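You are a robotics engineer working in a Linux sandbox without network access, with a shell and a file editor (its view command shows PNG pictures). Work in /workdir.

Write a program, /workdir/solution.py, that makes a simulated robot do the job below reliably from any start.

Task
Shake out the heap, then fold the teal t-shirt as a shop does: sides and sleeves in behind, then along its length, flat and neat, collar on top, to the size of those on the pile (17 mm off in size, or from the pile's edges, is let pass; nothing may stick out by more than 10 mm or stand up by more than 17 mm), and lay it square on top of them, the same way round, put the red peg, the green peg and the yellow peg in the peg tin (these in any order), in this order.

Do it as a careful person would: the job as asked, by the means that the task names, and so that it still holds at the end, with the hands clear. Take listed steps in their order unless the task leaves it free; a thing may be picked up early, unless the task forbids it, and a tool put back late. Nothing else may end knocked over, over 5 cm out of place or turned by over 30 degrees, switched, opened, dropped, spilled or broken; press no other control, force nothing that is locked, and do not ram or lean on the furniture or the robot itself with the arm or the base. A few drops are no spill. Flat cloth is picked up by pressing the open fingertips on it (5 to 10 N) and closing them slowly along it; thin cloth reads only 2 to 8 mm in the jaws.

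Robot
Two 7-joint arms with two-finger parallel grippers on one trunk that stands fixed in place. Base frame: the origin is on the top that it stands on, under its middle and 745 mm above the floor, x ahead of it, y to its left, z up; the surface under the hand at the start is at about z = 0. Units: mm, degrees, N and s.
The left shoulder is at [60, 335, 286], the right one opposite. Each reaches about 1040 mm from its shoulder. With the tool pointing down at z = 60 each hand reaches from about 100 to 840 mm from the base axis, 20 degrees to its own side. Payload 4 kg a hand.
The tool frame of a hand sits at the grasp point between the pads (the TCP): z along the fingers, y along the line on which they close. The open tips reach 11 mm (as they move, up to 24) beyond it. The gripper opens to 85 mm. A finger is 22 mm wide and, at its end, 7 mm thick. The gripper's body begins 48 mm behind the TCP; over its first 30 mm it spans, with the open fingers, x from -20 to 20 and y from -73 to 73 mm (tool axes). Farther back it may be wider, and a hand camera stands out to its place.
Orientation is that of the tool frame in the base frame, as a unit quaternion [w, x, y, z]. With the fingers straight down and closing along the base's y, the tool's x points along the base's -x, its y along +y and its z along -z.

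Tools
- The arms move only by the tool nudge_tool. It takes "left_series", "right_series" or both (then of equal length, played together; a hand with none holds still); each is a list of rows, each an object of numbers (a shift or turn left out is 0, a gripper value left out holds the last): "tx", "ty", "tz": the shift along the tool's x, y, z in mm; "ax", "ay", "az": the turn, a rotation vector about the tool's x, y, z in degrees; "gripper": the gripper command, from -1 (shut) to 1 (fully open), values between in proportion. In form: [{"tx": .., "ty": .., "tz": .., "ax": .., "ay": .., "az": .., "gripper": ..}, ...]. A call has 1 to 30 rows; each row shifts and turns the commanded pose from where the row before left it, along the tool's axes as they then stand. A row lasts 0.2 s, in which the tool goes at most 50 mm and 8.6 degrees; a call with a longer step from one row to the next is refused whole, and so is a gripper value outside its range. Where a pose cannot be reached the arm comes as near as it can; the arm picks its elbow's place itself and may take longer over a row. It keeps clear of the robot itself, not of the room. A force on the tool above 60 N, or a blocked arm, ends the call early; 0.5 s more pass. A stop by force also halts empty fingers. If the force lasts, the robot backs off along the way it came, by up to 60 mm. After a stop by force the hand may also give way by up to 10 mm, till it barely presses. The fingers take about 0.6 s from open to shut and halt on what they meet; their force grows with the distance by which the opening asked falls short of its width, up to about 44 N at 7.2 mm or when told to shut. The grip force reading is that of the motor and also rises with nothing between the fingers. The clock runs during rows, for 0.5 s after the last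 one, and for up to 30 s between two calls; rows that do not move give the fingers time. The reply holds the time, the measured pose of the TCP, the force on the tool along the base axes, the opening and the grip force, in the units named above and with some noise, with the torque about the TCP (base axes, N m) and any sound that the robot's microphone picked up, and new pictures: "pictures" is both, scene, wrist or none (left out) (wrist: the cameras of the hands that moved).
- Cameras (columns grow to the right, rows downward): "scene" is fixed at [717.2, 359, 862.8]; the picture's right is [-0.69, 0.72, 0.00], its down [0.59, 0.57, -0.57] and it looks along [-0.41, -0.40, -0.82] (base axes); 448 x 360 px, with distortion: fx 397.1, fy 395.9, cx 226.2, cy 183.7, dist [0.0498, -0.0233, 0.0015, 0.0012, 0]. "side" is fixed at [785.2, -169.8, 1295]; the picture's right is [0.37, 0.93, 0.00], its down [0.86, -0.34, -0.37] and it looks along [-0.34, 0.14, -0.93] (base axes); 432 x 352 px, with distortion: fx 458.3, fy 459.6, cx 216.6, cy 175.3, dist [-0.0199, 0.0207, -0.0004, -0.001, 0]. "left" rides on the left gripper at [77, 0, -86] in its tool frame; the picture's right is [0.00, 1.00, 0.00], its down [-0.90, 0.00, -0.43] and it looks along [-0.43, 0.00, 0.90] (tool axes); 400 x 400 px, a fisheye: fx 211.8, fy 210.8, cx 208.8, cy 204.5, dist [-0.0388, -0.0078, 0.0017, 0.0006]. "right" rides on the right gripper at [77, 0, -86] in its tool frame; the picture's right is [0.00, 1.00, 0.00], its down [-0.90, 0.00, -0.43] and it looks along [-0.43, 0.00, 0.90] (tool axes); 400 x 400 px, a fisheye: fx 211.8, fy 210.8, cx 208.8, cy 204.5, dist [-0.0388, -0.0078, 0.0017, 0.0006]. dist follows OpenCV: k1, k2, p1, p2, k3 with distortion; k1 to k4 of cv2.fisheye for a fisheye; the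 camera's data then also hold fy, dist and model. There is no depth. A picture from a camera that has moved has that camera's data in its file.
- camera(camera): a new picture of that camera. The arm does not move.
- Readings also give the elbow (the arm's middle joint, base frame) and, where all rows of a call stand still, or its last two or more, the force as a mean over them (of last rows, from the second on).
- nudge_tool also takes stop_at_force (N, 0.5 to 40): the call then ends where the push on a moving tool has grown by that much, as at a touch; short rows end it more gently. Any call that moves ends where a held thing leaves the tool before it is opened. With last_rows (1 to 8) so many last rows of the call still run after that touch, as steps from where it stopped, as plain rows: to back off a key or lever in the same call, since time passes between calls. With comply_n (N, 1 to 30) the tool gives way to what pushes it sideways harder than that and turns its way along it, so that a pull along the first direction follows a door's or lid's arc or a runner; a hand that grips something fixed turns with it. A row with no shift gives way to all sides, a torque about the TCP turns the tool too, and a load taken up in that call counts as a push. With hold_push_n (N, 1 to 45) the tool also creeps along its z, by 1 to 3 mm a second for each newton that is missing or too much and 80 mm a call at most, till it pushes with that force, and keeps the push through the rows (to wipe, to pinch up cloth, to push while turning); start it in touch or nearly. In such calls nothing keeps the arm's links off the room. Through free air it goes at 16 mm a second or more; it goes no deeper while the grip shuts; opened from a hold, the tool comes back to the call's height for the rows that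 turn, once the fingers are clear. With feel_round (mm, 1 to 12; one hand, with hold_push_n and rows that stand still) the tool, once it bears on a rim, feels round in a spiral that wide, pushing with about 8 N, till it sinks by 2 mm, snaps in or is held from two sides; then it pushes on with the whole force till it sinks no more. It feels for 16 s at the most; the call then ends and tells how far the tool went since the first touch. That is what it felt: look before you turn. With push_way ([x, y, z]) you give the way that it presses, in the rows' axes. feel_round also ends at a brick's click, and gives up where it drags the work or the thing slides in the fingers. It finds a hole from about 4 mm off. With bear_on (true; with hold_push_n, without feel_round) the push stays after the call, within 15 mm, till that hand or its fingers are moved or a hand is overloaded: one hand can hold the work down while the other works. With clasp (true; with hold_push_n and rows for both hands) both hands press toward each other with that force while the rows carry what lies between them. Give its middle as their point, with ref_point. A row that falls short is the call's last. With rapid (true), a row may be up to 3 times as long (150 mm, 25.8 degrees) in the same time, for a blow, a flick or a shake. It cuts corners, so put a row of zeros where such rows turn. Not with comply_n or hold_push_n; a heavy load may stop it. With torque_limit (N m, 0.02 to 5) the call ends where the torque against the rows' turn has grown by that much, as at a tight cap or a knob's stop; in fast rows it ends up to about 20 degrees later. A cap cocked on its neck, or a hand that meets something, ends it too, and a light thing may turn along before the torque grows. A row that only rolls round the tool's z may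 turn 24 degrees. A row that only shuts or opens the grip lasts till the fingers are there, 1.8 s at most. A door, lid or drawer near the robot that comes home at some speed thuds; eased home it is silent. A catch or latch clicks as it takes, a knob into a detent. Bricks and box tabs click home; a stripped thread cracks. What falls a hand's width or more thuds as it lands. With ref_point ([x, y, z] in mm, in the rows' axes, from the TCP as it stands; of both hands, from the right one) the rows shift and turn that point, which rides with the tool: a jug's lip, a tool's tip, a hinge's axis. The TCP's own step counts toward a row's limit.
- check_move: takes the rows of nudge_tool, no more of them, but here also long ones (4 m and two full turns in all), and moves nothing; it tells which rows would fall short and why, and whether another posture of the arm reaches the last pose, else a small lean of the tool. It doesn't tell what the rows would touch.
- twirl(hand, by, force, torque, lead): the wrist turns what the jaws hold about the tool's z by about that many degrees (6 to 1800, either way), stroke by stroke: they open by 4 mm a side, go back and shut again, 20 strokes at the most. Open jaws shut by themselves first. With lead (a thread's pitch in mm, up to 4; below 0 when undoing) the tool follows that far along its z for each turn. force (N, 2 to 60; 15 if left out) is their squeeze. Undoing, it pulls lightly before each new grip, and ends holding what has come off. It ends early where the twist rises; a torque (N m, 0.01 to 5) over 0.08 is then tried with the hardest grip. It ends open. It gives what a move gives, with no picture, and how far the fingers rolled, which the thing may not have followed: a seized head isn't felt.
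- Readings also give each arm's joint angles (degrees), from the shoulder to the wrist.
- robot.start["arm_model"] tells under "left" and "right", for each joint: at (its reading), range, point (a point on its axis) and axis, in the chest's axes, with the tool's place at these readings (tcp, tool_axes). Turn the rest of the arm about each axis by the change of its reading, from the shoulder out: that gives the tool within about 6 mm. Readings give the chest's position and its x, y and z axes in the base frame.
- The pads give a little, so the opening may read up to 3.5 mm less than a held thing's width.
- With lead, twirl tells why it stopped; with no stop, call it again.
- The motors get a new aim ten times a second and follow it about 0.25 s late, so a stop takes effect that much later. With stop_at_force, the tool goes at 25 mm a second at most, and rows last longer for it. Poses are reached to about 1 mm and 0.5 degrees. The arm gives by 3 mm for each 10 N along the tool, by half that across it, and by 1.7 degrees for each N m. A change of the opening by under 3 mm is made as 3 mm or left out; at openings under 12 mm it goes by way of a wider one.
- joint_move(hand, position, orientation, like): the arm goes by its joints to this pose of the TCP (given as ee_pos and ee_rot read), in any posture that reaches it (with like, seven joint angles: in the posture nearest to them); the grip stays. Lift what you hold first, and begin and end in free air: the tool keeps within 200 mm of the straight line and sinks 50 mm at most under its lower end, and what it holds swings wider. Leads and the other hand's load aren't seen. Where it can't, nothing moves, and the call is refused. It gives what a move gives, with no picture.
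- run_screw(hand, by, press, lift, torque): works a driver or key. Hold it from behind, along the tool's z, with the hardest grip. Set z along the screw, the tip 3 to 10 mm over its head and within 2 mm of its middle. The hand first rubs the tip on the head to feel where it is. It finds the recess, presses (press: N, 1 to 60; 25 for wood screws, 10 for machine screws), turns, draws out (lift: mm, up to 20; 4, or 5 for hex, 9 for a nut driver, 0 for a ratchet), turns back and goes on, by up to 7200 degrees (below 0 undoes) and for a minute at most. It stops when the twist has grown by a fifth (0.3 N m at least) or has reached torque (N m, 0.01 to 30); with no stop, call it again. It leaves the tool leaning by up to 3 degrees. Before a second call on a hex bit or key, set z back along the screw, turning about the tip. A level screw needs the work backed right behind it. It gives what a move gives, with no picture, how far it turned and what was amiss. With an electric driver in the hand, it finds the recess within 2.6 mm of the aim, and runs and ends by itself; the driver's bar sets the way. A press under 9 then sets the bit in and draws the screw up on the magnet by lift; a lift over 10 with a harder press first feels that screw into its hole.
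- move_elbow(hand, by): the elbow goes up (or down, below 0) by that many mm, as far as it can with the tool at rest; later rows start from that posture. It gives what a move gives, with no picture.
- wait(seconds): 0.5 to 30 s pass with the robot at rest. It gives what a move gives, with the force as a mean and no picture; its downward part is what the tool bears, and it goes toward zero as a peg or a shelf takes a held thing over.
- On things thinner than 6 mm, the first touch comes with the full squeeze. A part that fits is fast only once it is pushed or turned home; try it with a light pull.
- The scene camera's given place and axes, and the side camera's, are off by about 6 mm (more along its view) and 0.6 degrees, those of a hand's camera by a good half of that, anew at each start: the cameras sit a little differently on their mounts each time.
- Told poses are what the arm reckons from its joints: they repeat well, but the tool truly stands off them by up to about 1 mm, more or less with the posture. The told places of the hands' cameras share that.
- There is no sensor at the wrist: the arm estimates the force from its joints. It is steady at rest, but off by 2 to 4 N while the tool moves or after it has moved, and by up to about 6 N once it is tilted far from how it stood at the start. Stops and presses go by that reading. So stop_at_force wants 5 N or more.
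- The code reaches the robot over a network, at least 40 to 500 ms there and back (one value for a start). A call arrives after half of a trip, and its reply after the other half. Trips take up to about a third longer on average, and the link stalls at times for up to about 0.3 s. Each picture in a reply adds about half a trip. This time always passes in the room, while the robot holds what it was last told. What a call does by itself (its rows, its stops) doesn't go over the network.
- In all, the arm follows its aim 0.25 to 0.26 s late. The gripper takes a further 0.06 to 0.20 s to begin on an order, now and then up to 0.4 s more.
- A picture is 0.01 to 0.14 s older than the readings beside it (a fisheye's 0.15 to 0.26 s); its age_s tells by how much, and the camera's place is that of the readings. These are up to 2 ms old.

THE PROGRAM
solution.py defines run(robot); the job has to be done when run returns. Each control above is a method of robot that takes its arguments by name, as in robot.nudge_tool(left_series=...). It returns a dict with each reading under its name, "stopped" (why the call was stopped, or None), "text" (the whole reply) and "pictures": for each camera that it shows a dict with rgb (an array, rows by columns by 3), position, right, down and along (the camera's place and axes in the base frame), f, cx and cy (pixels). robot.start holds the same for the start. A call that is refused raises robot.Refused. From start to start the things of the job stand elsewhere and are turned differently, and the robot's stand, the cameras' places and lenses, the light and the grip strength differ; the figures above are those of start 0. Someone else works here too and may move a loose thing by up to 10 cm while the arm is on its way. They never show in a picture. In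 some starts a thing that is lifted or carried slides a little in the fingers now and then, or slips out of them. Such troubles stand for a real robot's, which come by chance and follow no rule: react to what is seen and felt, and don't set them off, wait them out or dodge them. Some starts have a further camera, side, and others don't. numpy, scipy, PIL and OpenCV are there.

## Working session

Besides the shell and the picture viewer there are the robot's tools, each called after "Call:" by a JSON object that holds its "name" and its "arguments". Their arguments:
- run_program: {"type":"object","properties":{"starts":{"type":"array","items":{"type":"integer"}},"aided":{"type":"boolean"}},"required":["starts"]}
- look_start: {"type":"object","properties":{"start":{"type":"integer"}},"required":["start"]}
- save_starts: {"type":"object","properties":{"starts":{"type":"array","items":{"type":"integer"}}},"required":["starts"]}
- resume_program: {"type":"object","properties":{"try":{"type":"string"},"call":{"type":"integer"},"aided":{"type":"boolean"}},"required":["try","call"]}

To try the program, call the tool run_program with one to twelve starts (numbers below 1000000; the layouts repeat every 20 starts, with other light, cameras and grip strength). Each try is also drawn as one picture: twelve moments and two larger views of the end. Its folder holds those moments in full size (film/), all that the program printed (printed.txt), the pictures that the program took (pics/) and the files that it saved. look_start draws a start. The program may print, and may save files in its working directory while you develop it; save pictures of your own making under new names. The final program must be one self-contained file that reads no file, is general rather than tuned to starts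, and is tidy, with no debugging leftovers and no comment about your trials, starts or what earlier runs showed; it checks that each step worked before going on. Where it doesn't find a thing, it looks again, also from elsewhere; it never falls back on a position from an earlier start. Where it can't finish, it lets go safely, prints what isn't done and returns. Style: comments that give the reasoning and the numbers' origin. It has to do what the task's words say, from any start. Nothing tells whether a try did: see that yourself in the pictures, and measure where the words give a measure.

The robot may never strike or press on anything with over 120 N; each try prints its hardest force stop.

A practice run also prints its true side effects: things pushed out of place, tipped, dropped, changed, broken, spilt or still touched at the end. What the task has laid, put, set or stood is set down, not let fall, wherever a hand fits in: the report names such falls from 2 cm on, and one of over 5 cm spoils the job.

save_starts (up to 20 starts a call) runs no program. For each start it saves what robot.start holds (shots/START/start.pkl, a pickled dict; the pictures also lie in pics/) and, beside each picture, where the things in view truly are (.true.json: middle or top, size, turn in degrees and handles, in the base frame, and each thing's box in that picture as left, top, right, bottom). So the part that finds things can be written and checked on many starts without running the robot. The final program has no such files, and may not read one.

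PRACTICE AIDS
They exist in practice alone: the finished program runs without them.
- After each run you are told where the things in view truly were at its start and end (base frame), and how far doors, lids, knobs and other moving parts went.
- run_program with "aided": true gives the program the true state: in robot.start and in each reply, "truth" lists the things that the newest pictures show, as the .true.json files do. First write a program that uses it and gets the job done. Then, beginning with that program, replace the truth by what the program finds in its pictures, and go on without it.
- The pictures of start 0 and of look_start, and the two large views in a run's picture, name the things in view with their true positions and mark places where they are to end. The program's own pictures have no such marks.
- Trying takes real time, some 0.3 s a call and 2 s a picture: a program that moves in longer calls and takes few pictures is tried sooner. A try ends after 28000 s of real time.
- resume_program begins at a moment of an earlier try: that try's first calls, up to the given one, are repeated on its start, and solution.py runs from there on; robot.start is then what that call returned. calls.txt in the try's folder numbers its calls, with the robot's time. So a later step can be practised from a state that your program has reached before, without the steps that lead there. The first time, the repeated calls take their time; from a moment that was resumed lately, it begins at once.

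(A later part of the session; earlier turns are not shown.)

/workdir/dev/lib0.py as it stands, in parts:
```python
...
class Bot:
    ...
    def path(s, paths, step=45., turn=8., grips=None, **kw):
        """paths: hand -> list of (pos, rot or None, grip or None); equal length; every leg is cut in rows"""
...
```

Call:
{"name": "run_program", "arguments": {"starts": [1,2,3,4,5,6], "aided": true}}

```text
start 1: the program ran to its end; ended at 51 s after 21 calls; force stops 0; side effects: none; picture: runs/003_start1/film.png
truly, at the start (base frame, mm): teal t-shirt middle [463.0, -11.0, 32.0], its own corners (two of the hem, then the upper outer ends) [[384.0, -16.0, 1.0], [456.0, -7.0, 1.0], [512.0, -109.0, 1.0], [408.0, 66.0, 1.0]], the middle of its top edge [547.0, -33.0, 5.0], 21% lying open; red peg middle [609.0, -391.0, 16.0], turned -169.0 degrees; peg tin top [615.0, -482.0, 13.0], turned -173.0 degrees; green peg middle [599.0, -338.0, 16.0], turned -176.0 degrees; yellow peg middle [622.0, -252.0, 16.0], turned -85.0 degrees; peg tin middle [615.0, -482.0, 27.0], turned -173.0 degrees; peg board middle [606.0, -398.0, 5.0], turned 97.0 degrees; folded pink t-shirt middle [351.0, -299.0, 40.0], turned 83.0 degrees; folded yellow t-shirt middle [342.0, -283.0, 19.0], turned 80.0 degrees; linen board middle [345.0, -295.0, 5.0], turned 82.0 degrees
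truly, at the end (base frame, mm): teal t-shirt middle [578.0, 24.0, 7.0], its own corners (two of the hem, then the upper outer ends) [[374.0, 158.0, 2.0], [396.0, -152.0, 9.0], [668.0, -182.0, 5.0], [594.0, 209.0, 4.0]], the middle of its top edge [582.0, 28.0, 2.0], 70% lying open; red peg middle [609.0, -391.0, 16.0], turned -169.0 degrees; peg tin top [615.0, -482.0, 13.0], turned -173.0 degrees; green peg middle [599.0, -338.0, 16.0], turned -176.0 degrees; yellow peg middle [621.0, -253.0, 16.0], turned -86.0 degrees; folded pink t-shirt middle [351.0, -299.0, 40.0], turned 83.0 degrees; folded yellow t-shirt middle [342.0, -283.0, 19.0], turned 80.0 degrees; linen board middle [345.0, -295.0, 5.0], turned 82.0 degrees; washing tray middle [299.0, 328.0, 30.0], turned -168.0 degrees
n {'centre': [461.0, -8.0, 24.0], 'top_z': 83.0, 'own_corners': [[384.0, -16.0, 1.0], [459.0, -11.0, 1.0], [513.0, -108.0, 1.0], [408.0, 66.0, 1.0]], 'lies_open': 0.2, 'neck': [547.0, -33.0, 5.0]}
[ 218.3   29.1] shut L[417.4, 55.0, 29.1] w4.8 f[1.9, -1.8, 17.5] R[506.9, -97.9, 26.7] w4.4 f[-0.2, 1.9, 4.7] j7 -53.1 8.1  {'centre': [459.0, -8.0, 23.0], 'top_z': 78.0, 'own_corners': [[384.0, -16.0, 2.0], [458.0, -12.0, 2.0], [509.0, -98.0, 1.0], [407.0, 72.0, 1.0]], 'lies_open': 0.21, 'neck': [548.0, -33.0, 5.0]}
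snap shut {'centre': [459.0, -8.0, 23.0], 'top_z': 78.0, 'own_corners': [[384.0, -16.0, 2.0], [458.0, -12.0, 2.0], [509.0, -98.0, 1.0], [407.0, 72.0, 1.0]], 'lies_open': 0.21, 'neck': [548.0, -33.0, 5.0]}
[ 278.7   34.0] up L[382.1, 174.6, 474.5] w3.2 f[-0.4, 0.7, 0.4] R[380.3, -197.0, 478.3] w4.0 f[0.5, 1.8, -0.7] j7 -27.6 -9.9  {'centre': [394.0, 10.0, 371.0], 'top_z': 484.0, 'own_corners': [[367.0, 143.0, 178.0], [366.0, -150.0, 187.0], [392.0, -188.0, 457.0], [390.0, 167.0, 394.0]], 'lies_open': 0.17, 'neck': [408.0, 16.0, 360.0]}
[ 290.4   35.2] spread 205 L[379.5, 191.2, 479.9] w3.2 f[-0.3, -4.3, 1.2] R[380.3, -214.0, 479.9] w4.4 f[0.2, 6.9, -0.5] j7 -25.7 -6.2  {'centre': [390.0, 12.0, 383.0], 'top_z': 490.0, 'own_corners': [[367.0, 140.0, 188.0], [375.0, -145.0, 199.0], [392.0, -205.0, 459.0], [384.0, 180.0, 399.0]], 'lies_open': 0.15, 'neck': [392.0, 14.0, 382.0]}
snap spread {'centre': [390.0, 12.0, 383.0], 'top_z': 490.0, 'own_corners': [[367.0, 140.0, 188.0], [377.0, -145.0, 198.0], [393.0, -205.0, 459.0], [384.0, 180.0, 399.0]], 'lies_open': 0.15, 'neck': [394.0, 14.0, 382.0]}
[ 377.9   43.7] laid L[640.5, 185.9, 32.0] w3.2 f[-1.8, 0.1, 4.5] R[639.5, -207.2, 30.4] w4.0 f[-0.9, 2.1, -0.6] j7 -11.1 79.9  {'centre': [577.0, 15.0, 9.0], 'top_z': 47.0, 'own_corners': [[377.0, 157.0, 2.0], [389.0, -151.0, 9.0], [651.0, -198.0, 9.0], [599.0, 172.0, 8.0]], 'lies_open': 0.67, 'neck': [586.0, 17.0, 2.0]}
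[ 399.1   47.6] off L[421.0, 159.1, 378.7] w85.2 f[0.9, 0.2, 0.6] R[419.5, -180.6, 379.5] w84.8 f[-0.5, 0.2, 0.1] j7 -37.0 0.8  {'centre': [578.0, 24.0, 7.0], 'top_z': 31.0, 'own_corners': [[374.0, 158.0, 2.0], [396.0, -152.0, 9.0], [668.0, -182.0, 5.0], [594.0, 209.0, 4.0]], 'lies_open': 0.7, 'neck': [582.0, 28.0, 2.0]}
snap flat {'centre': [578.0, 24.0, 7.0], 'top_z': 31.0, 'own_corners': [[374.0, 158.0, 2.0], [396.0, -152.0, 9.0], [668.0, -182.0, 5.0], [594.0, 209.0, 4.0]], 'lies_open': 0.7, 'neck': [582.0, 28.0, 2.0]}
wall 1798305957.8264294

start 2: the program ran to its end; ended at 46 s after 21 calls; force stops 0; side effects: none; picture: runs/003_start2/film.png
truly, at the start (base frame, mm): teal t-shirt middle [457.0, -29.0, 32.0], its own corners (two of the hem, then the upper outer ends) [[536.0, -25.0, 1.0], [464.0, -34.0, 1.0], [408.0, 69.0, 1.0], [512.0, -106.0, 1.0]], the middle of its top edge [373.0, -7.0, 5.0], 21% lying open; red peg middle [611.0, -417.0, 16.0], turned 167.0 degrees; peg tin top [602.0, -492.0, 13.0], turned 174.0 degrees; green peg middle [610.0, -367.0, 16.0], turned 12.0 degrees; yellow peg middle [619.0, -293.0, 16.0], turned -6.0 degrees; folded pink t-shirt middle [338.0, -288.0, 40.0], turned 106.0 degrees; peg tin middle [602.0, -492.0, 27.0], turned 174.0 degrees; folded yellow t-shirt middle [325.0, -289.0, 19.0], turned 104.0 degrees; linen board middle [331.0, -287.0, 5.0], turned 105.0 degrees; peg board middle [611.0, -407.0, 5.0], turned 84.0 degrees
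truly, at the end (base frame, mm): teal t-shirt middle [607.0, -42.0, 11.0], its own corners (two of the hem, then the upper outer ends) [[438.0, -160.0, 6.0], [487.0, 115.0, 6.0], [639.0, 166.0, 13.0], [683.0, -218.0, 14.0]], the middle of its top edge [557.0, -45.0, 6.0], 50% lying open; red peg middle [611.0, -417.0, 16.0], turned 167.0 degrees; peg tin top [602.0, -492.0, 13.0], turned 174.0 degrees; green peg middle [610.0, -367.0, 16.0], turned 12.0 degrees; yellow peg middle [619.0, -293.0, 16.0], turned -6.0 degrees; folded pink t-shirt middle [338.0, -288.0, 40.0], turned 106.0 degrees; folded yellow t-shirt middle [325.0, -289.0, 19.0], turned 104.0 degrees; linen board middle [331.0, -287.0, 5.0], turned 105.0 degrees; washing tray middle [360.0, 347.0, 30.0], turned 180.0 degrees
 27.0], 'top_z': 99.0, 'own_corners': [[536.0, -24.0, 1.0], [464.0, -34.0, 1.0], [408.0, 69.0, 1.0], [512.0, -106.0, 1.0]], 'lies_open': 0.2, 'neck': [373.0, -7.0, 5.0]}
[ 182.2   28.9] shut L[415.7, 52.4, 26.8] w6.7 f[-0.9, -0.7, 4.3] R[503.9, -89.1, 29.7] w7.1 f[0.7, 0.9, 15.1] j7 -120.4 -67.1  {'centre': [460.0, -29.0, 27.0], 'top_z': 97.0, 'own_corners': [[536.0, -25.0, 1.0], [464.0, -33.0, 1.0], [409.0, 66.0, 10.0], [514.0, -109.0, 5.0]], 'lies_open': 0.19, 'neck': [372.0, -7.0, 5.0]}
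snap shut {'centre': [460.0, -29.0, 27.0], 'top_z': 97.0, 'own_corners': [[536.0, -25.0, 1.0], [464.0, -33.0, 1.0], [409.0, 66.0, 10.0], [514.0, -109.0, 5.0]], 'lies_open': 0.19, 'neck': [372.0, -7.0, 5.0]}
[ 272.9   33.6] up L[379.3, 158.2, 478.7] w4.8 f[1.7, -3.0, 1.1] R[381.2, -217.6, 474.4] w5.2 f[0.4, 3.1, -0.2] j7 -54.5 -12.3  {'centre': [387.0, -35.0, 400.0], 'top_z': 482.0, 'own_corners': [[400.0, -128.0, 214.0], [359.0, 11.0, 304.0], [400.0, 153.0, 471.0], [413.0, -212.0, 461.0]], 'lies_open': 0.15, 'neck': [384.0, -39.0, 354.0]}
[ 283.5   34.5] spread 205 L[380.2, 173.9, 479.4] w5.2 f[2.2, -8.4, 2.4] R[379.5, -231.2, 479.8] w5.2 f[0.5, 8.7, -1.3] j7 -53.5 -9.8  {'centre': [394.0, -37.0, 409.0], 'top_z': 485.0, 'own_corners': [[425.0, -133.0, 230.0], [370.0, 20.0, 312.0], [401.0, 169.0, 472.0], [410.0, -226.0, 468.0]], 'lies_open': 0.19, 'neck': [400.0, -37.0, 371.0]}
snap spread {'centre': [393.0, -36.0, 409.0], 'top_z': 485.0, 'own_corners': [[417.0, -134.0, 229.0], [359.0, 36.0, 309.0], [400.0, 169.0, 473.0], [411.0, -226.0, 468.0]], 'lies_open': 0.18, 'neck': [401.0, -37.0, 371.0]}
[ 372.5   40.9] laid L[640.7, 165.0, 32.9] w5.2 f[0.5, -5.9, 5.2] R[641.2, -225.5, 32.8] w5.2 f[-2.4, 4.8, 6.9] j7 -38.4 8.7  {'centre': [598.0, -39.0, 10.0], 'top_z': 40.0, 'own_corners': [[436.0, -152.0, 10.0], [478.0, 115.0, 8.0], [661.0, 160.0, 26.0], [678.0, -220.0, 17.0]], 'lies_open': 0.45, 'neck': [558.0, -44.0, 6.0]}
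[ 410.0   45.2] off L[420.3, 144.0, 377.5] w85.3 f[0.1, 0.4, -1.8] R[418.9, -200.6, 376.9] w84.8 f[0.6, 0.0, -0.8] j7 -45.6 -28.2  {'centre': [607.0, -42.0, 11.0], 'top_z': 43.0, 'own_corners': [[438.0, -160.0, 6.0], [487.0, 115.0, 6.0], [639.0, 166.0, 13.0], [683.0, -218.0, 14.0]], 'lies_open': 0.5, 'neck': [557.0, -45.0, 6.0]}
snap flat {'centre': [607.0, -42.0, 11.0], 'top_z': 43.0, 'own_corners': [[438.0, -160.0, 6.0], [487.0, 115.0, 6.0], [639.0, 166.0, 13.0], [683.0, -218.0, 14.0]], 'lies_open': 0.5, 'neck': [557.0, -45.0, 6.0]}
wall 1798305968.8834536

start 3: the program ran to its end; ended at 38 s after 22 calls; force stops 0; side effects: none; picture: runs/003_start3/film.png
truly, at the start (base frame, mm): teal t-shirt middle [463.0, -11.0, 32.0], its own corners (two of the hem, then the upper outer ends) [[384.0, -16.0, 1.0], [456.0, -7.0, 1.0], [512.0, -109.0, 1.0], [408.0, 66.0, 1.0]], the middle of its top edge [547.0, -33.0, 5.0], 21% lying open; red peg middle [609.0, -374.0, 16.0], turned -176.0 degrees; peg tin top [633.0, -460.0, 13.0], turned -170.0 degrees; green peg middle [628.0, -321.0, 16.0], turned -2.0 degrees; yellow peg middle [601.0, -266.0, 16.0], turned 0.0 degrees; folded pink t-shirt middle [375.0, -356.0, 40.0], turned 95.0 degrees; folded yellow t-shirt middle [361.0, -352.0, 19.0], turned 92.0 degrees; linen board middle [368.0, -353.0, 5.0], turned 94.0 degrees; peg board middle [605.0, -380.0, 5.0], turned 90.0 degrees; peg tin middle [633.0, -460.0, 27.0], turned -170.0 degrees
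truly, at the end (base frame, mm): teal t-shirt middle [588.0, 14.0, 7.0], its own corners (two of the hem, then the upper outer ends) [[379.0, 137.0, 2.0], [416.0, -168.0, 11.0], [677.0, -198.0, 3.0], [638.0, 251.0, 1.0]], the middle of its top edge [584.0, 21.0, 3.0], 71% lying open; red peg middle [603.0, -402.0, 16.0], turned -175.0 degrees; peg tin top [628.0, -488.0, 13.0], turned -170.0 degrees; green peg middle [622.0, -350.0, 16.0], turned -2.0 degrees; yellow peg middle [595.0, -295.0, 16.0], turned 0.0 degrees; folded pink t-shirt middle [375.0, -356.0, 40.0], turned 95.0 degrees; folded yellow t-shirt middle [361.0, -352.0, 19.0], turned 92.0 degrees; washing tray middle [357.0, 336.0, 30.0], turned -167.0 degrees; linen board middle [368.0, -353.0, 5.0], turned 94.0 degrees
z': 83.0, 'own_corners': [[384.0, -16.0, 2.0], [458.0, -12.0, 1.0], [508.0, -97.0, 1.0], [411.0, 68.0, 1.0]], 'lies_open': 0.2, 'neck': [548.0, -34.0, 5.0]}
snap shut {'centre': [462.0, -10.0, 24.0], 'top_z': 83.0, 'own_corners': [[384.0, -16.0, 2.0], [458.0, -12.0, 1.0], [508.0, -97.0, 1.0], [411.0, 68.0, 1.0]], 'lies_open': 0.2, 'neck': [548.0, -34.0, 5.0]}
[ 162.6   26.6] up L[378.5, 175.6, 475.2] w3.5 f[0.5, 2.1, -2.6] R[380.2, -200.2, 477.4] w3.1 f[-1.7, 3.1, -1.5] j7 -28.6 -8.5  {'centre': [391.0, 5.0, 378.0], 'top_z': 493.0, 'own_corners': [[367.0, 134.0, 182.0], [359.0, -156.0, 200.0], [392.0, -190.0, 456.0], [395.0, 188.0, 432.0]], 'lies_open': 0.18, 'neck': [403.0, 17.0, 364.0]}
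[ 170.8   27.5] spread 205 L[379.5, 190.9, 479.8] w3.5 f[0.0, -2.6, -2.4] R[380.0, -213.1, 480.1] w3.1 f[-0.5, 8.4, -2.2] j7 -25.8 -5.9  {'centre': [391.0, 8.0, 390.0], 'top_z': 495.0, 'own_corners': [[373.0, 129.0, 192.0], [374.0, -156.0, 213.0], [392.0, -203.0, 459.0], [395.0, 203.0, 436.0]], 'lies_open': 0.15, 'neck': [393.0, 15.0, 384.0]}
[ 179.4   28.3] spread 220 L[379.7, 204.5, 479.4] w3.5 f[-0.2, -11.7, -0.1] R[379.9, -226.4, 479.7] w3.5 f[-0.7, 16.6, -0.6] j7 -24.6 -2.7  {'centre': [388.0, 10.0, 397.0], 'top_z': 495.0, 'own_corners': [[370.0, 125.0, 202.0], [370.0, -147.0, 223.0], [391.0, -216.0, 458.0], [399.0, 215.0, 436.0]], 'lies_open': 0.18, 'neck': [397.0, 11.0, 395.0]}
snap spread {'centre': [388.0, 10.0, 397.0], 'top_z': 494.0, 'own_corners': [[369.0, 124.0, 202.0], [371.0, -145.0, 222.0], [391.0, -216.0, 458.0], [399.0, 215.0, 436.0]], 'lies_open': 0.17, 'neck': [396.0, 11.0, 395.0]}
[ 248.4   34.2] laid L[640.3, 202.3, 31.5] w3.5 f[-1.9, -7.3, 0.9] R[640.8, -224.0, 31.9] w3.1 f[-1.9, 12.1, -0.4] j7 -10.0 81.1  {'centre': [588.0, 11.0, 11.0], 'top_z': 49.0, 'own_corners': [[388.0, 141.0, 2.0], [411.0, -158.0, 11.0], [652.0, -213.0, 11.0], [642.0, 217.0, 1.0]], 'lies_open': 0.65, 'neck': [594.0, 14.0, 4.0]}
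[ 267.4   37.6] off L[422.2, 162.1, 379.4] w85.0 f[-0.1, 1.9, -0.6] R[421.8, -183.3, 379.1] w85.0 f[-0.5, 0.4, 0.7] j7 -37.5 3.3  {'centre': [588.0, 14.0, 7.0], 'top_z': 39.0, 'own_corners': [[379.0, 137.0, 2.0], [416.0, -168.0, 11.0], [677.0, -198.0, 3.0], [638.0, 251.0, 1.0]], 'lies_open': 0.71, 'neck': [584.0, 21.0, 3.0]}
snap flat {'centre': [588.0, 14.0, 7.0], 'top_z': 39.0, 'own_corners': [[379.0, 137.0, 2.0], [416.0, -168.0, 11.0], [677.0, -198.0, 3.0], [638.0, 251.0, 1.0]], 'lies_open': 0.71, 'neck': [584.0, 21.0, 3.0]}
wall 1798305826.4917178

start 4: the program ran to its end; ended at 45 s after 22 calls; force stops 0; side effects: none; picture: runs/003_start4/film.png
truly, at the start (base frame, mm): teal t-shirt middle [457.0, 21.0, 32.0], its own corners (two of the hem, then the upper outer ends) [[536.0, 25.0, 1.0], [464.0, 16.0, 1.0], [408.0, 119.0, 1.0], [512.0, -56.0, 1.0]], the middle of its top edge [373.0, 43.0, 5.0], 21% lying open; red peg middle [562.0, -381.0, 16.0], turned -15.0 degrees; peg tin top [578.0, -473.0, 13.0], turned 178.0 degrees; green peg middle [583.0, -329.0, 16.0], turned 175.0 degrees; yellow peg middle [581.0, -274.0, 16.0], turned -2.0 degrees; folded pink t-shirt middle [331.0, -308.0, 40.0], turned 73.0 degrees; peg tin middle [578.0, -473.0, 27.0], turned 178.0 degrees; peg board middle [581.0, -389.0, 5.0], turned 88.0 degrees; folded yellow t-shirt middle [324.0, -298.0, 19.0], turned 71.0 degrees; linen board middle [325.0, -303.0, 5.0], turned 72.0 degrees
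truly, at the end (base frame, mm): teal t-shirt middle [623.0, 110.0, 15.0], its own corners (two of the hem, then the upper outer ends) [[496.0, -41.0, 2.0], [503.0, 132.0, 17.0], [630.0, 255.0, 1.0], [742.0, -26.0, 4.0]], the middle of its top edge [599.0, 117.0, 6.0], 39% lying open; red peg middle [562.0, -381.0, 16.0], turned -15.0 degrees; peg tin top [578.0, -473.0, 13.0], turned 178.0 degrees; green peg middle [583.0, -329.0, 16.0], turned 175.0 degrees; yellow peg middle [581.0, -274.0, 16.0], turned -2.0 degrees; folded pink t-shirt middle [331.0, -308.0, 40.0], turned 73.0 degrees; folded yellow t-shirt middle [324.0, -298.0, 19.0], turned 71.0 degrees; linen board middle [325.0, -303.0, 5.0], turned 72.0 degrees; washing tray middle [289.0, 384.0, 30.0], turned -172.0 degrees
top_z': 97.0, 'own_corners': [[536.0, 25.0, 2.0], [464.0, 17.0, 1.0], [409.0, 118.0, 10.0], [512.0, -57.0, 9.0]], 'lies_open': 0.19, 'neck': [372.0, 43.0, 5.0]}
snap shut {'centre': [460.0, 20.0, 27.0], 'top_z': 97.0, 'own_corners': [[536.0, 25.0, 2.0], [464.0, 17.0, 1.0], [409.0, 118.0, 10.0], [512.0, -57.0, 9.0]], 'lies_open': 0.19, 'neck': [372.0, 43.0, 5.0]}
[ 276.4   33.4] up L[377.5, 209.8, 477.3] w4.3 f[-0.1, -4.6, -1.3] R[381.3, -166.8, 475.7] w4.8 f[0.1, 5.7, -1.1] j7 -37.9 -28.4  {'centre': [388.0, 11.0, 395.0], 'top_z': 482.0, 'own_corners': [[404.0, -81.0, 207.0], [374.0, 29.0, 298.0], [403.0, 204.0, 471.0], [409.0, -161.0, 462.0]], 'lies_open': 0.16, 'neck': [382.0, 9.0, 355.0]}
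[ 287.1   34.3] spread 205 L[379.8, 222.7, 480.2] w4.8 f[0.4, -9.3, -2.1] R[380.3, -180.2, 480.0] w4.3 f[-1.2, 8.3, -0.3] j7 -36.8 -26.6  {'centre': [396.0, 11.0, 407.0], 'top_z': 484.0, 'own_corners': [[416.0, -82.0, 223.0], [391.0, 36.0, 313.0], [405.0, 216.0, 473.0], [408.0, -175.0, 467.0]], 'lies_open': 0.2, 'neck': [399.0, 12.0, 374.0]}
[ 299.6   35.1] spread 220 L[378.8, 236.7, 480.8] w5.3 f[0.1, -18.1, -1.1] R[378.7, -195.2, 479.7] w4.1 f[-0.9, 18.7, 0.3] j7 -35.3 -24.9  {'centre': [399.0, 11.0, 412.0], 'top_z': 485.0, 'own_corners': [[432.0, -90.0, 238.0], [384.0, 56.0, 309.0], [405.0, 230.0, 474.0], [407.0, -193.0, 461.0]], 'lies_open': 0.2, 'neck': [411.0, 16.0, 388.0]}
snap spread {'centre': [398.0, 11.0, 412.0], 'top_z': 485.0, 'own_corners': [[422.0, -93.0, 235.0], [385.0, 53.0, 309.0], [405.0, 230.0, 474.0], [407.0, -193.0, 461.0]], 'lies_open': 0.19, 'neck': [410.0, 16.0, 387.0]}
[ 384.9   40.8] laid L[637.9, 231.6, 32.0] w5.3 f[-1.5, -13.4, 6.1] R[639.2, -194.8, 31.9] w4.3 f[-2.6, 14.6, 6.4] j7 -48.4 -17.9  {'centre': [613.0, 8.0, 10.0], 'top_z': 37.0, 'own_corners': [[452.0, -101.0, 2.0], [533.0, 40.0, 18.0], [664.0, 225.0, 26.0], [670.0, -193.0, 12.0]], 'lies_open': 0.39, 'neck': [599.0, 13.0, 6.0]}
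[ 408.5   44.2] off L[422.4, 194.0, 375.3] w85.2 f[-0.6, 0.2, -0.3] R[424.1, -150.6, 377.2] w85.2 f[-1.4, 1.3, 0.2] j7 -46.0 -40.1  {'centre': [623.0, 110.0, 15.0], 'top_z': 60.0, 'own_corners': [[496.0, -41.0, 2.0], [503.0, 132.0, 17.0], [630.0, 255.0, 1.0], [742.0, -26.0, 4.0]], 'lies_open': 0.39, 'neck': [599.0, 117.0, 6.0]}
snap flat {'centre': [623.0, 110.0, 15.0], 'top_z': 60.0, 'own_corners': [[496.0, -41.0, 2.0], [503.0, 132.0, 17.0], [630.0, 255.0, 1.0], [742.0, -26.0, 4.0]], 'lies_open': 0.39, 'neck': [599.0, 117.0, 6.0]}
wall 1798305967.3105645

start 5: the program ran to its end; ended at 43 s after 22 calls; force stops 0; side effects: child tee is still touched; picture: runs/003_start5/film.png
truly, at the start (base frame, mm): teal t-shirt middle [460.0, -33.0, 35.0], its own corners (two of the hem, then the upper outer ends) [[453.0, -77.0, 1.0], [433.0, -27.0, 2.0], [451.0, 82.0, 1.0], [518.0, -73.0, 1.0]], the middle of its top edge [461.0, -4.0, 56.0], 18% lying open; red peg middle [624.0, -390.0, 16.0], turned 179.0 degrees; peg tin top [613.0, -480.0, 13.0], turned 175.0 degrees; green peg middle [625.0, -336.0, 16.0], turned 172.0 degrees; yellow peg middle [625.0, -282.0, 16.0], turned -5.0 degrees; folded pink t-shirt middle [358.0, -421.0, 40.0], turned 107.0 degrees; folded yellow t-shirt middle [345.0, -421.0, 19.0], turned 104.0 degrees; linen board middle [350.0, -419.0, 5.0], turned 106.0 degrees; peg tin middle [613.0, -480.0, 27.0], turned 175.0 degrees; peg board middle [620.0, -396.0, 5.0], turned 85.0 degrees
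truly, at the end (base frame, mm): teal t-shirt middle [395.0, -52.0, 43.0], its own corners (two of the hem, then the upper outer ends) [[574.0, -16.0, 2.0], [481.0, -90.0, 27.0], [291.0, -43.0, 175.0], [488.0, -68.0, 1.0]], the middle of its top edge [297.0, -44.0, 2.0], 25% lying open; red peg middle [624.0, -390.0, 16.0], turned 179.0 degrees; peg tin top [613.0, -480.0, 13.0], turned 175.0 degrees; green peg middle [625.0, -336.0, 16.0], turned 172.0 degrees; yellow peg middle [625.0, -282.0, 16.0], turned -5.0 degrees; peg board middle [620.0, -396.0, 5.0], turned 85.0 degrees; folded pink t-shirt middle [358.0, -421.0, 40.0], turned 107.0 degrees; peg tin middle [613.0, -480.0, 27.0], turned 175.0 degrees; folded yellow t-shirt middle [345.0, -421.0, 19.0], turned 104.0 degrees; washing tray middle [290.0, 339.0, 30.0], turned -175.0 degrees; linen board middle [350.0, -419.0, 5.0], turned 106.0 degrees
-73.0, 1.0]], 'lies_open': 0.19, 'neck': [453.0, 1.0, 46.0]}
snap down {'centre': [460.0, -32.0, 33.0], 'top_z': 115.0, 'own_corners': [[453.0, -77.0, 1.0], [433.0, -27.0, 2.0], [449.0, 83.0, 1.0], [518.0, -73.0, 1.0]], 'lies_open': 0.19, 'neck': [452.0, 1.0, 46.0]}
[ 159.6   26.6] shut L[454.3, 68.1, 29.3] w7.3 f[0.1, -1.8, 12.7] R[400.3, -203.0, 260.1] w85.1 f[-0.5, -1.7, -1.1] j7 -22.7 -17.6  {'centre': [460.0, -29.0, 32.0], 'top_z': 112.0, 'own_corners': [[453.0, -77.0, 1.0], [433.0, -27.0, 2.0], [452.0, 73.0, 2.0], [518.0, -73.0, 1.0]], 'lies_open': 0.18, 'neck': [453.0, 12.0, 42.0]}
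snap shut {'centre': [460.0, -29.0, 32.0], 'top_z': 112.0, 'own_corners': [[453.0, -77.0, 1.0], [433.0, -27.0, 2.0], [452.0, 73.0, 2.0], [518.0, -73.0, 1.0]], 'lies_open': 0.18, 'neck': [453.0, 12.0, 42.0]}
[ 206.5   31.1] up L[402.4, -41.2, 711.0] w3.5 f[-1.4, 3.0, -3.7] R[399.3, -363.9, 380.8] w85.1 f[-3.0, -1.8, 0.8] j7 -30.3 142.4  {'centre': [416.0, -77.0, 457.0], 'top_z': 725.0, 'own_corners': [[440.0, -58.0, 235.0], [446.0, -132.0, 389.0], [423.0, -60.0, 704.0], [388.0, -87.0, 281.0]], 'lies_open': 0.1, 'neck': [364.0, -25.0, 517.0]}
snap hang {'centre': [420.0, -70.0, 456.0], 'top_z': 724.0, 'own_corners': [[448.0, -48.0, 235.0], [435.0, -120.0, 387.0], [424.0, -60.0, 703.0], [392.0, -69.0, 280.0]], 'lies_open': 0.1, 'neck': [371.0, -13.0, 518.0]}
[ 254.4   36.6] shaken L[399.8, -33.4, 739.0] w3.5 f[-2.3, 2.5, -4.1] R[399.1, -363.6, 380.7] w85.1 f[-3.0, -1.5, 1.0] j7 -27.9 142.3  {'centre': [419.0, -67.0, 485.0], 'top_z': 753.0, 'own_corners': [[451.0, -47.0, 261.0], [443.0, -119.0, 416.0], [421.0, -53.0, 733.0], [397.0, -72.0, 308.0]], 'lies_open': 0.1, 'neck': [369.0, -11.0, 545.0]}
snap shaken {'centre': [419.0, -66.0, 485.0], 'top_z': 754.0, 'own_corners': [[451.0, -45.0, 261.0], [444.0, -117.0, 416.0], [421.0, -52.0, 733.0], [397.0, -71.0, 308.0]], 'lies_open': 0.1, 'neck': [369.0, -10.0, 545.0]}
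[ 306.0   42.1] dragged L[280.0, -33.8, 200.2] w3.5 f[-0.7, -0.6, -0.6] R[550.1, -182.7, 299.0] w85.1 f[0.4, 1.2, -0.2] j7 -31.6 1.8  {'centre': [395.0, -53.0, 43.0], 'top_z': 197.0, 'own_corners': [[574.0, -16.0, 2.0], [481.0, -90.0, 27.0], [291.0, -43.0, 175.0], [488.0, -68.0, 1.0]], 'lies_open': 0.24, 'neck': [297.0, -44.0, 2.0]}
snap dragged {'centre': [395.0, -52.0, 43.0], 'top_z': 198.0, 'own_corners': [[574.0, -16.0, 2.0], [481.0, -90.0, 27.0], [291.0, -43.0, 175.0], [488.0, -68.0, 1.0]], 'lies_open': 0.25, 'neck': [297.0, -44.0, 2.0]}
wall 1798305866.0226464

start 6: the program ran to its end; ended at 46 s after 22 calls; force stops 0; side effects: child tee is still touched; picture: runs/003_start6/film.png
truly, at the start (base frame, mm): teal t-shirt middle [460.0, -7.0, 35.0], its own corners (two of the hem, then the upper outer ends) [[467.0, 37.0, 1.0], [487.0, -13.0, 2.0], [469.0, -123.0, 1.0], [402.0, 33.0, 1.0]], the middle of its top edge [459.0, -36.0, 56.0], 18% lying open; red peg middle [612.0, -413.0, 16.0], turned -178.0 degrees; peg tin top [605.0, -504.0, 13.0], turned 178.0 degrees; green peg middle [610.0, -359.0, 16.0], turned 175.0 degrees; yellow peg middle [639.0, -301.0, 16.0], turned 134.0 degrees; peg tin middle [605.0, -504.0, 27.0], turned 178.0 degrees; peg board middle [608.0, -419.0, 5.0], turned 88.0 degrees; folded pink t-shirt middle [359.0, -281.0, 40.0], turned 95.0 degrees; folded yellow t-shirt middle [346.0, -276.0, 19.0], turned 92.0 degrees; linen board middle [352.0, -278.0, 5.0], turned 94.0 degrees
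truly, at the end (base frame, mm): teal t-shirt middle [366.0, -12.0, 42.0], its own corners (two of the hem, then the upper outer ends) [[550.0, 50.0, 6.0], [433.0, -86.0, 32.0], [302.0, 25.0, 193.0], [445.0, -19.0, 1.0]], the middle of its top edge [273.0, 41.0, 11.0], 25% lying open; red peg middle [612.0, -413.0, 16.0], turned -178.0 degrees; peg tin top [605.0, -504.0, 13.0], turned 178.0 degrees; green peg middle [610.0, -359.0, 16.0], turned 175.0 degrees; yellow peg middle [639.0, -301.0, 16.0], turned 134.0 degrees; folded pink t-shirt middle [359.0, -281.0, 40.0], turned 95.0 degrees; folded yellow t-shirt middle [346.0, -276.0, 19.0], turned 92.0 degrees; linen board middle [352.0, -278.0, 5.0], turned 94.0 degrees; washing tray middle [270.0, 345.0, 30.0], turned -179.0 degrees
0, 2.0], [473.0, -127.0, 1.0], [402.0, 33.0, 1.0]], 'lies_open': 0.18, 'neck': [460.0, -39.0, 54.0]}
snap down {'centre': [460.0, -8.0, 34.0], 'top_z': 117.0, 'own_corners': [[467.0, 37.0, 1.0], [487.0, -13.0, 2.0], [473.0, -127.0, 1.0], [402.0, 33.0, 1.0]], 'lies_open': 0.18, 'neck': [459.0, -39.0, 54.0]}
[  93.6   24.6] shut L[400.0, 162.8, 259.9] w85.1 f[-0.7, 2.6, -2.0] R[470.9, -104.2, 27.4] w3.6 f[1.8, 1.7, 7.7] j7 -21.3 -87.7  {'centre': [459.0, -8.0, 33.0], 'top_z': 115.0, 'own_corners': [[467.0, 37.0, 1.0], [487.0, -13.0, 2.0], [471.0, -134.0, 1.0], [402.0, 33.0, 1.0]], 'lies_open': 0.18, 'neck': [457.0, -41.0, 52.0]}
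snap shut {'centre': [459.0, -8.0, 33.0], 'top_z': 115.0, 'own_corners': [[467.0, 37.0, 1.0], [487.0, -13.0, 2.0], [471.0, -134.0, 1.0], [402.0, 33.0, 1.0]], 'lies_open': 0.18, 'neck': [457.0, -41.0, 52.0]}
[ 153.9   29.9] up L[399.9, 324.7, 379.4] w85.1 f[-2.6, 1.5, -4.9] R[403.6, -1.9, 716.0] w3.2 f[0.2, 0.6, -2.3] j7 143.2 -50.9  {'centre': [415.0, 13.0, 461.0], 'top_z': 739.0, 'own_corners': [[423.0, 69.0, 240.0], [480.0, -25.0, 403.0], [422.0, 24.0, 739.0], [379.0, 6.0, 276.0]], 'lies_open': 0.1, 'neck': [362.0, 64.0, 519.0]}
snap hang {'centre': [415.0, 13.0, 461.0], 'top_z': 739.0, 'own_corners': [[429.0, 69.0, 240.0], [472.0, -34.0, 401.0], [423.0, 23.0, 739.0], [378.0, 10.0, 276.0]], 'lies_open': 0.1, 'neck': [363.0, 65.0, 519.0]}
[ 210.9   36.7] shaken L[399.9, 324.4, 379.6] w85.1 f[-2.3, 1.0, -4.8] R[399.8, -7.1, 739.1] w3.2 f[-0.7, 1.6, -1.8] j7 143.0 -46.8  {'centre': [412.0, 6.0, 484.0], 'top_z': 763.0, 'own_corners': [[431.0, 57.0, 262.0], [469.0, -35.0, 424.0], [418.0, 19.0, 763.0], [377.0, -3.0, 298.0]], 'lies_open': 0.1, 'neck': [361.0, 58.0, 541.0]}
snap shaken {'centre': [413.0, 6.0, 484.0], 'top_z': 763.0, 'own_corners': [[433.0, 57.0, 262.0], [469.0, -36.0, 424.0], [418.0, 19.0, 763.0], [378.0, -3.0, 298.0]], 'lies_open': 0.1, 'neck': [362.0, 57.0, 541.0]}
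[ 271.5   43.7] dragged L[549.7, 142.0, 300.0] w85.1 f[1.6, 2.3, -0.6] R[278.4, -7.4, 200.6] w3.2 f[-0.2, 0.6, -1.3] j7 0.6 -83.4  {'centre': [366.0, -12.0, 42.0], 'top_z': 208.0, 'own_corners': [[550.0, 50.0, 6.0], [433.0, -86.0, 32.0], [302.0, 24.0, 192.0], [445.0, -19.0, 1.0]], 'lies_open': 0.26, 'neck': [273.0, 41.0, 11.0]}
snap dragged {'centre': [366.0, -12.0, 42.0], 'top_z': 208.0, 'own_corners': [[550.0, 50.0, 6.0], [433.0, -86.0, 32.0], [302.0, 25.0, 193.0], [445.0, -19.0, 1.0]], 'lies_open': 0.25, 'neck': [273.0, 41.0, 11.0]}
wall 1798305843.5217118
```

```bash
cd /workdir; grep -h wall runs/003_start*/printed.txt; cut -c1-190 runs/003_start1/printed.txt | head -12; cat runs/003_start1/calls.txt | tr '\n' ';'; cat > dev/sheet.py <<'E'
import sys,glob,pickle,cv2,numpy as np
sys.path.insert(0,'/workdir/dev')
def grid(ims,n,w,h):
    ims=[cv2.resize(i,(w,h),interpolation=cv2.INTER_CUBIC) if i.shape[:2]!=(h,w) else i for i in ims]
    while len(ims)%n: ims.append(np.zeros((h,w,3),np.uint8))
    return np.vstack([np.hstack(ims[i:i+n]) for i in range(0,len(ims),n)])
if __name__=='__main__':
    pat,cams,n,w=sys.argv[1],sys.argv[2].split(','),int(sys.argv[3]),int(sys.argv[4])
    ims=[]
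    for f in sorted(sum([glob.glob(p) for p in pat.split(',')],[])):
        tag,d=pickle.load(open(f,'rb'))
        for c in cams:
            if c in d:
                im=cv2.resize(d[c]['rgb'][...,::-1],(w,int(w*.85)),interpolation=cv2.INTER_CUBIC)
                cv2.putText(im,f.split('/')[-2].split('_',1)[1]+' '+f.split('/')[-1][5:-4],(3,15),0,0.5,(0,255,255),1); ims.append(im)
    cv2.imwrite('/workdir/view/a.png',grid(ims,n,w,int(w*.85)))
E
python3 dev/sheet.py 'runs/003_start[1-4]/*spread.pkl,runs/003_start[1-4]/*flat.pkl' scene,left 4 480
```

```text
wall 1798305551.8905218 2
wall 1798305957.8264294
wall 1798305553.487355 2
wall 1798305968.8834536
wall 1798305554.251737 2
wall 1798305826.4917178
wall 1798305554.1413128 2
wall 1798305967.3105645
wall 1798305550.7291453 2
wall 1798305866.0226464
wall 1798305550.8941581 2
wall 1798305843.5217118
wall 1798305551.8905218 2
[   9.8    6.9] home L[543.4, 12.0, 286.3] w85.2 f[-0.1, 0.0, 0.0] R[400.1, -181.1, 259.9] w85.2 f[-1.1, 2.0, -1.3] j7 140.7 -18.3  {'centre': [463.0, -11.0, 32.0], 'top_z': 111.0, 'own_corn
[40.7, 11.5, 21.0, 103.3, -4.6, 65.9, -18.3]
[  21.1   16.1] home L[399.9, 159.2, 260.4] w85.2 f[1.0, -0.5, 1.3] R[400.2, -181.1, 260.0] w85.2 f[-1.0, 2.1, -1.5] j7 -21.4 -18.3  {'centre': [463.0, -11.0, 32.0], 'top_z': 111.0, 'own_cor
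[43.2, 12.8, 20.4, 101.5, -4.5, 66.6, -21.4]
[  33.6   18.7] above L[414.8, 54.7, 45.3] w39.6 f[0.1, 0.4, 0.8] R[506.0, -98.4, 44.7] w39.6 f[1.2, 1.8, -1.4] j7 -53.6 7.7  {'centre': [462.0, -9.0, 27.0], 'top_z': 90.0, 'own_corners': [[
[  84.2   20.2] down L[416.8, 54.0, 28.8] w40.4 f[-0.1, 0.5, 11.7] R[506.5, -98.0, 25.4] w40.0 f[-1.0, -0.6, 1.9] j7 -52.4 8.3  {'centre': [461.0, -8.0, 24.0], 'top_z': 83.0, 'own_corners': 
snap down {'centre': [461.0, -8.0, 24.0], 'top_z': 83.0, 'own_corners': [[384.0, -16.0, 1.0], [459.0, -11.0, 1.0], [513.0, -108.0, 1.0], [408.0, 66.0, 1.0]], 'lies_open': 0.2, 'neck': [547.0
[ 218.3   29.1] shut L[417.4, 55.0, 29.1] w4.8 f[1.9, -1.8, 17.5] R[506.9, -97.9, 26.7] w4.4 f[-0.2, 1.9, 4.7] j7 -53.1 8.1  {'centre': [459.0, -8.0, 23.0], 'top_z': 78.0, 'own_corners': [[3
snap shut {'centre': [459.0, -8.0, 23.0], 'top_z': 78.0, 'own_corners': [[384.0, -16.0, 2.0], [458.0, -12.0, 2.0], [509.0, -98.0, 1.0], [407.0, 72.0, 1.0]], 'lies_open': 0.21, 'neck': [548.0
[ 278.7   34.0] up L[382.1, 174.6, 474.5] w3.2 f[-0.4, 0.7, 0.4] R[380.3, -197.0, 478.3] w4.0 f[0.5, 1.8, -0.7] j7 -27.6 -9.9  {'centre': [394.0, 10.0, 371.0], 'top_z': 484.0, 'own_corners':
[ 290.4   35.2] spread 205 L[379.5, 191.2, 479.9] w3.2 f[-0.3, -4.3, 1.2] R[380.3, -214.0, 479.9] w4.4 f[0.2, 6.9, -0.5] j7 -25.7 -6.2  {'centre': [390.0, 12.0, 383.0], 'top_z': 490.0, 'own_
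1 6.9 s joint_move;2 16.1 s joint_move;3 18.7 s nudge_tool;4 20.2 s nudge_tool;5 20.7 s camera;6 21.4 s camera;7 29.1 s nudge_tool;8 29.6 s camera;9 30.3 s camera;10 34.0 s nudge_tool;11 35.2 s nudge_tool;12 35.7 s camera;13 36.4 s camera;14 37.2 s camera;15 38.0 s camera;16 43.7 s nudge_tool;17 47.6 s nudge_tool;18 48.0 s camera;19 48.8 s camera;20 49.5 s camera;21 50.4 s camera;
```

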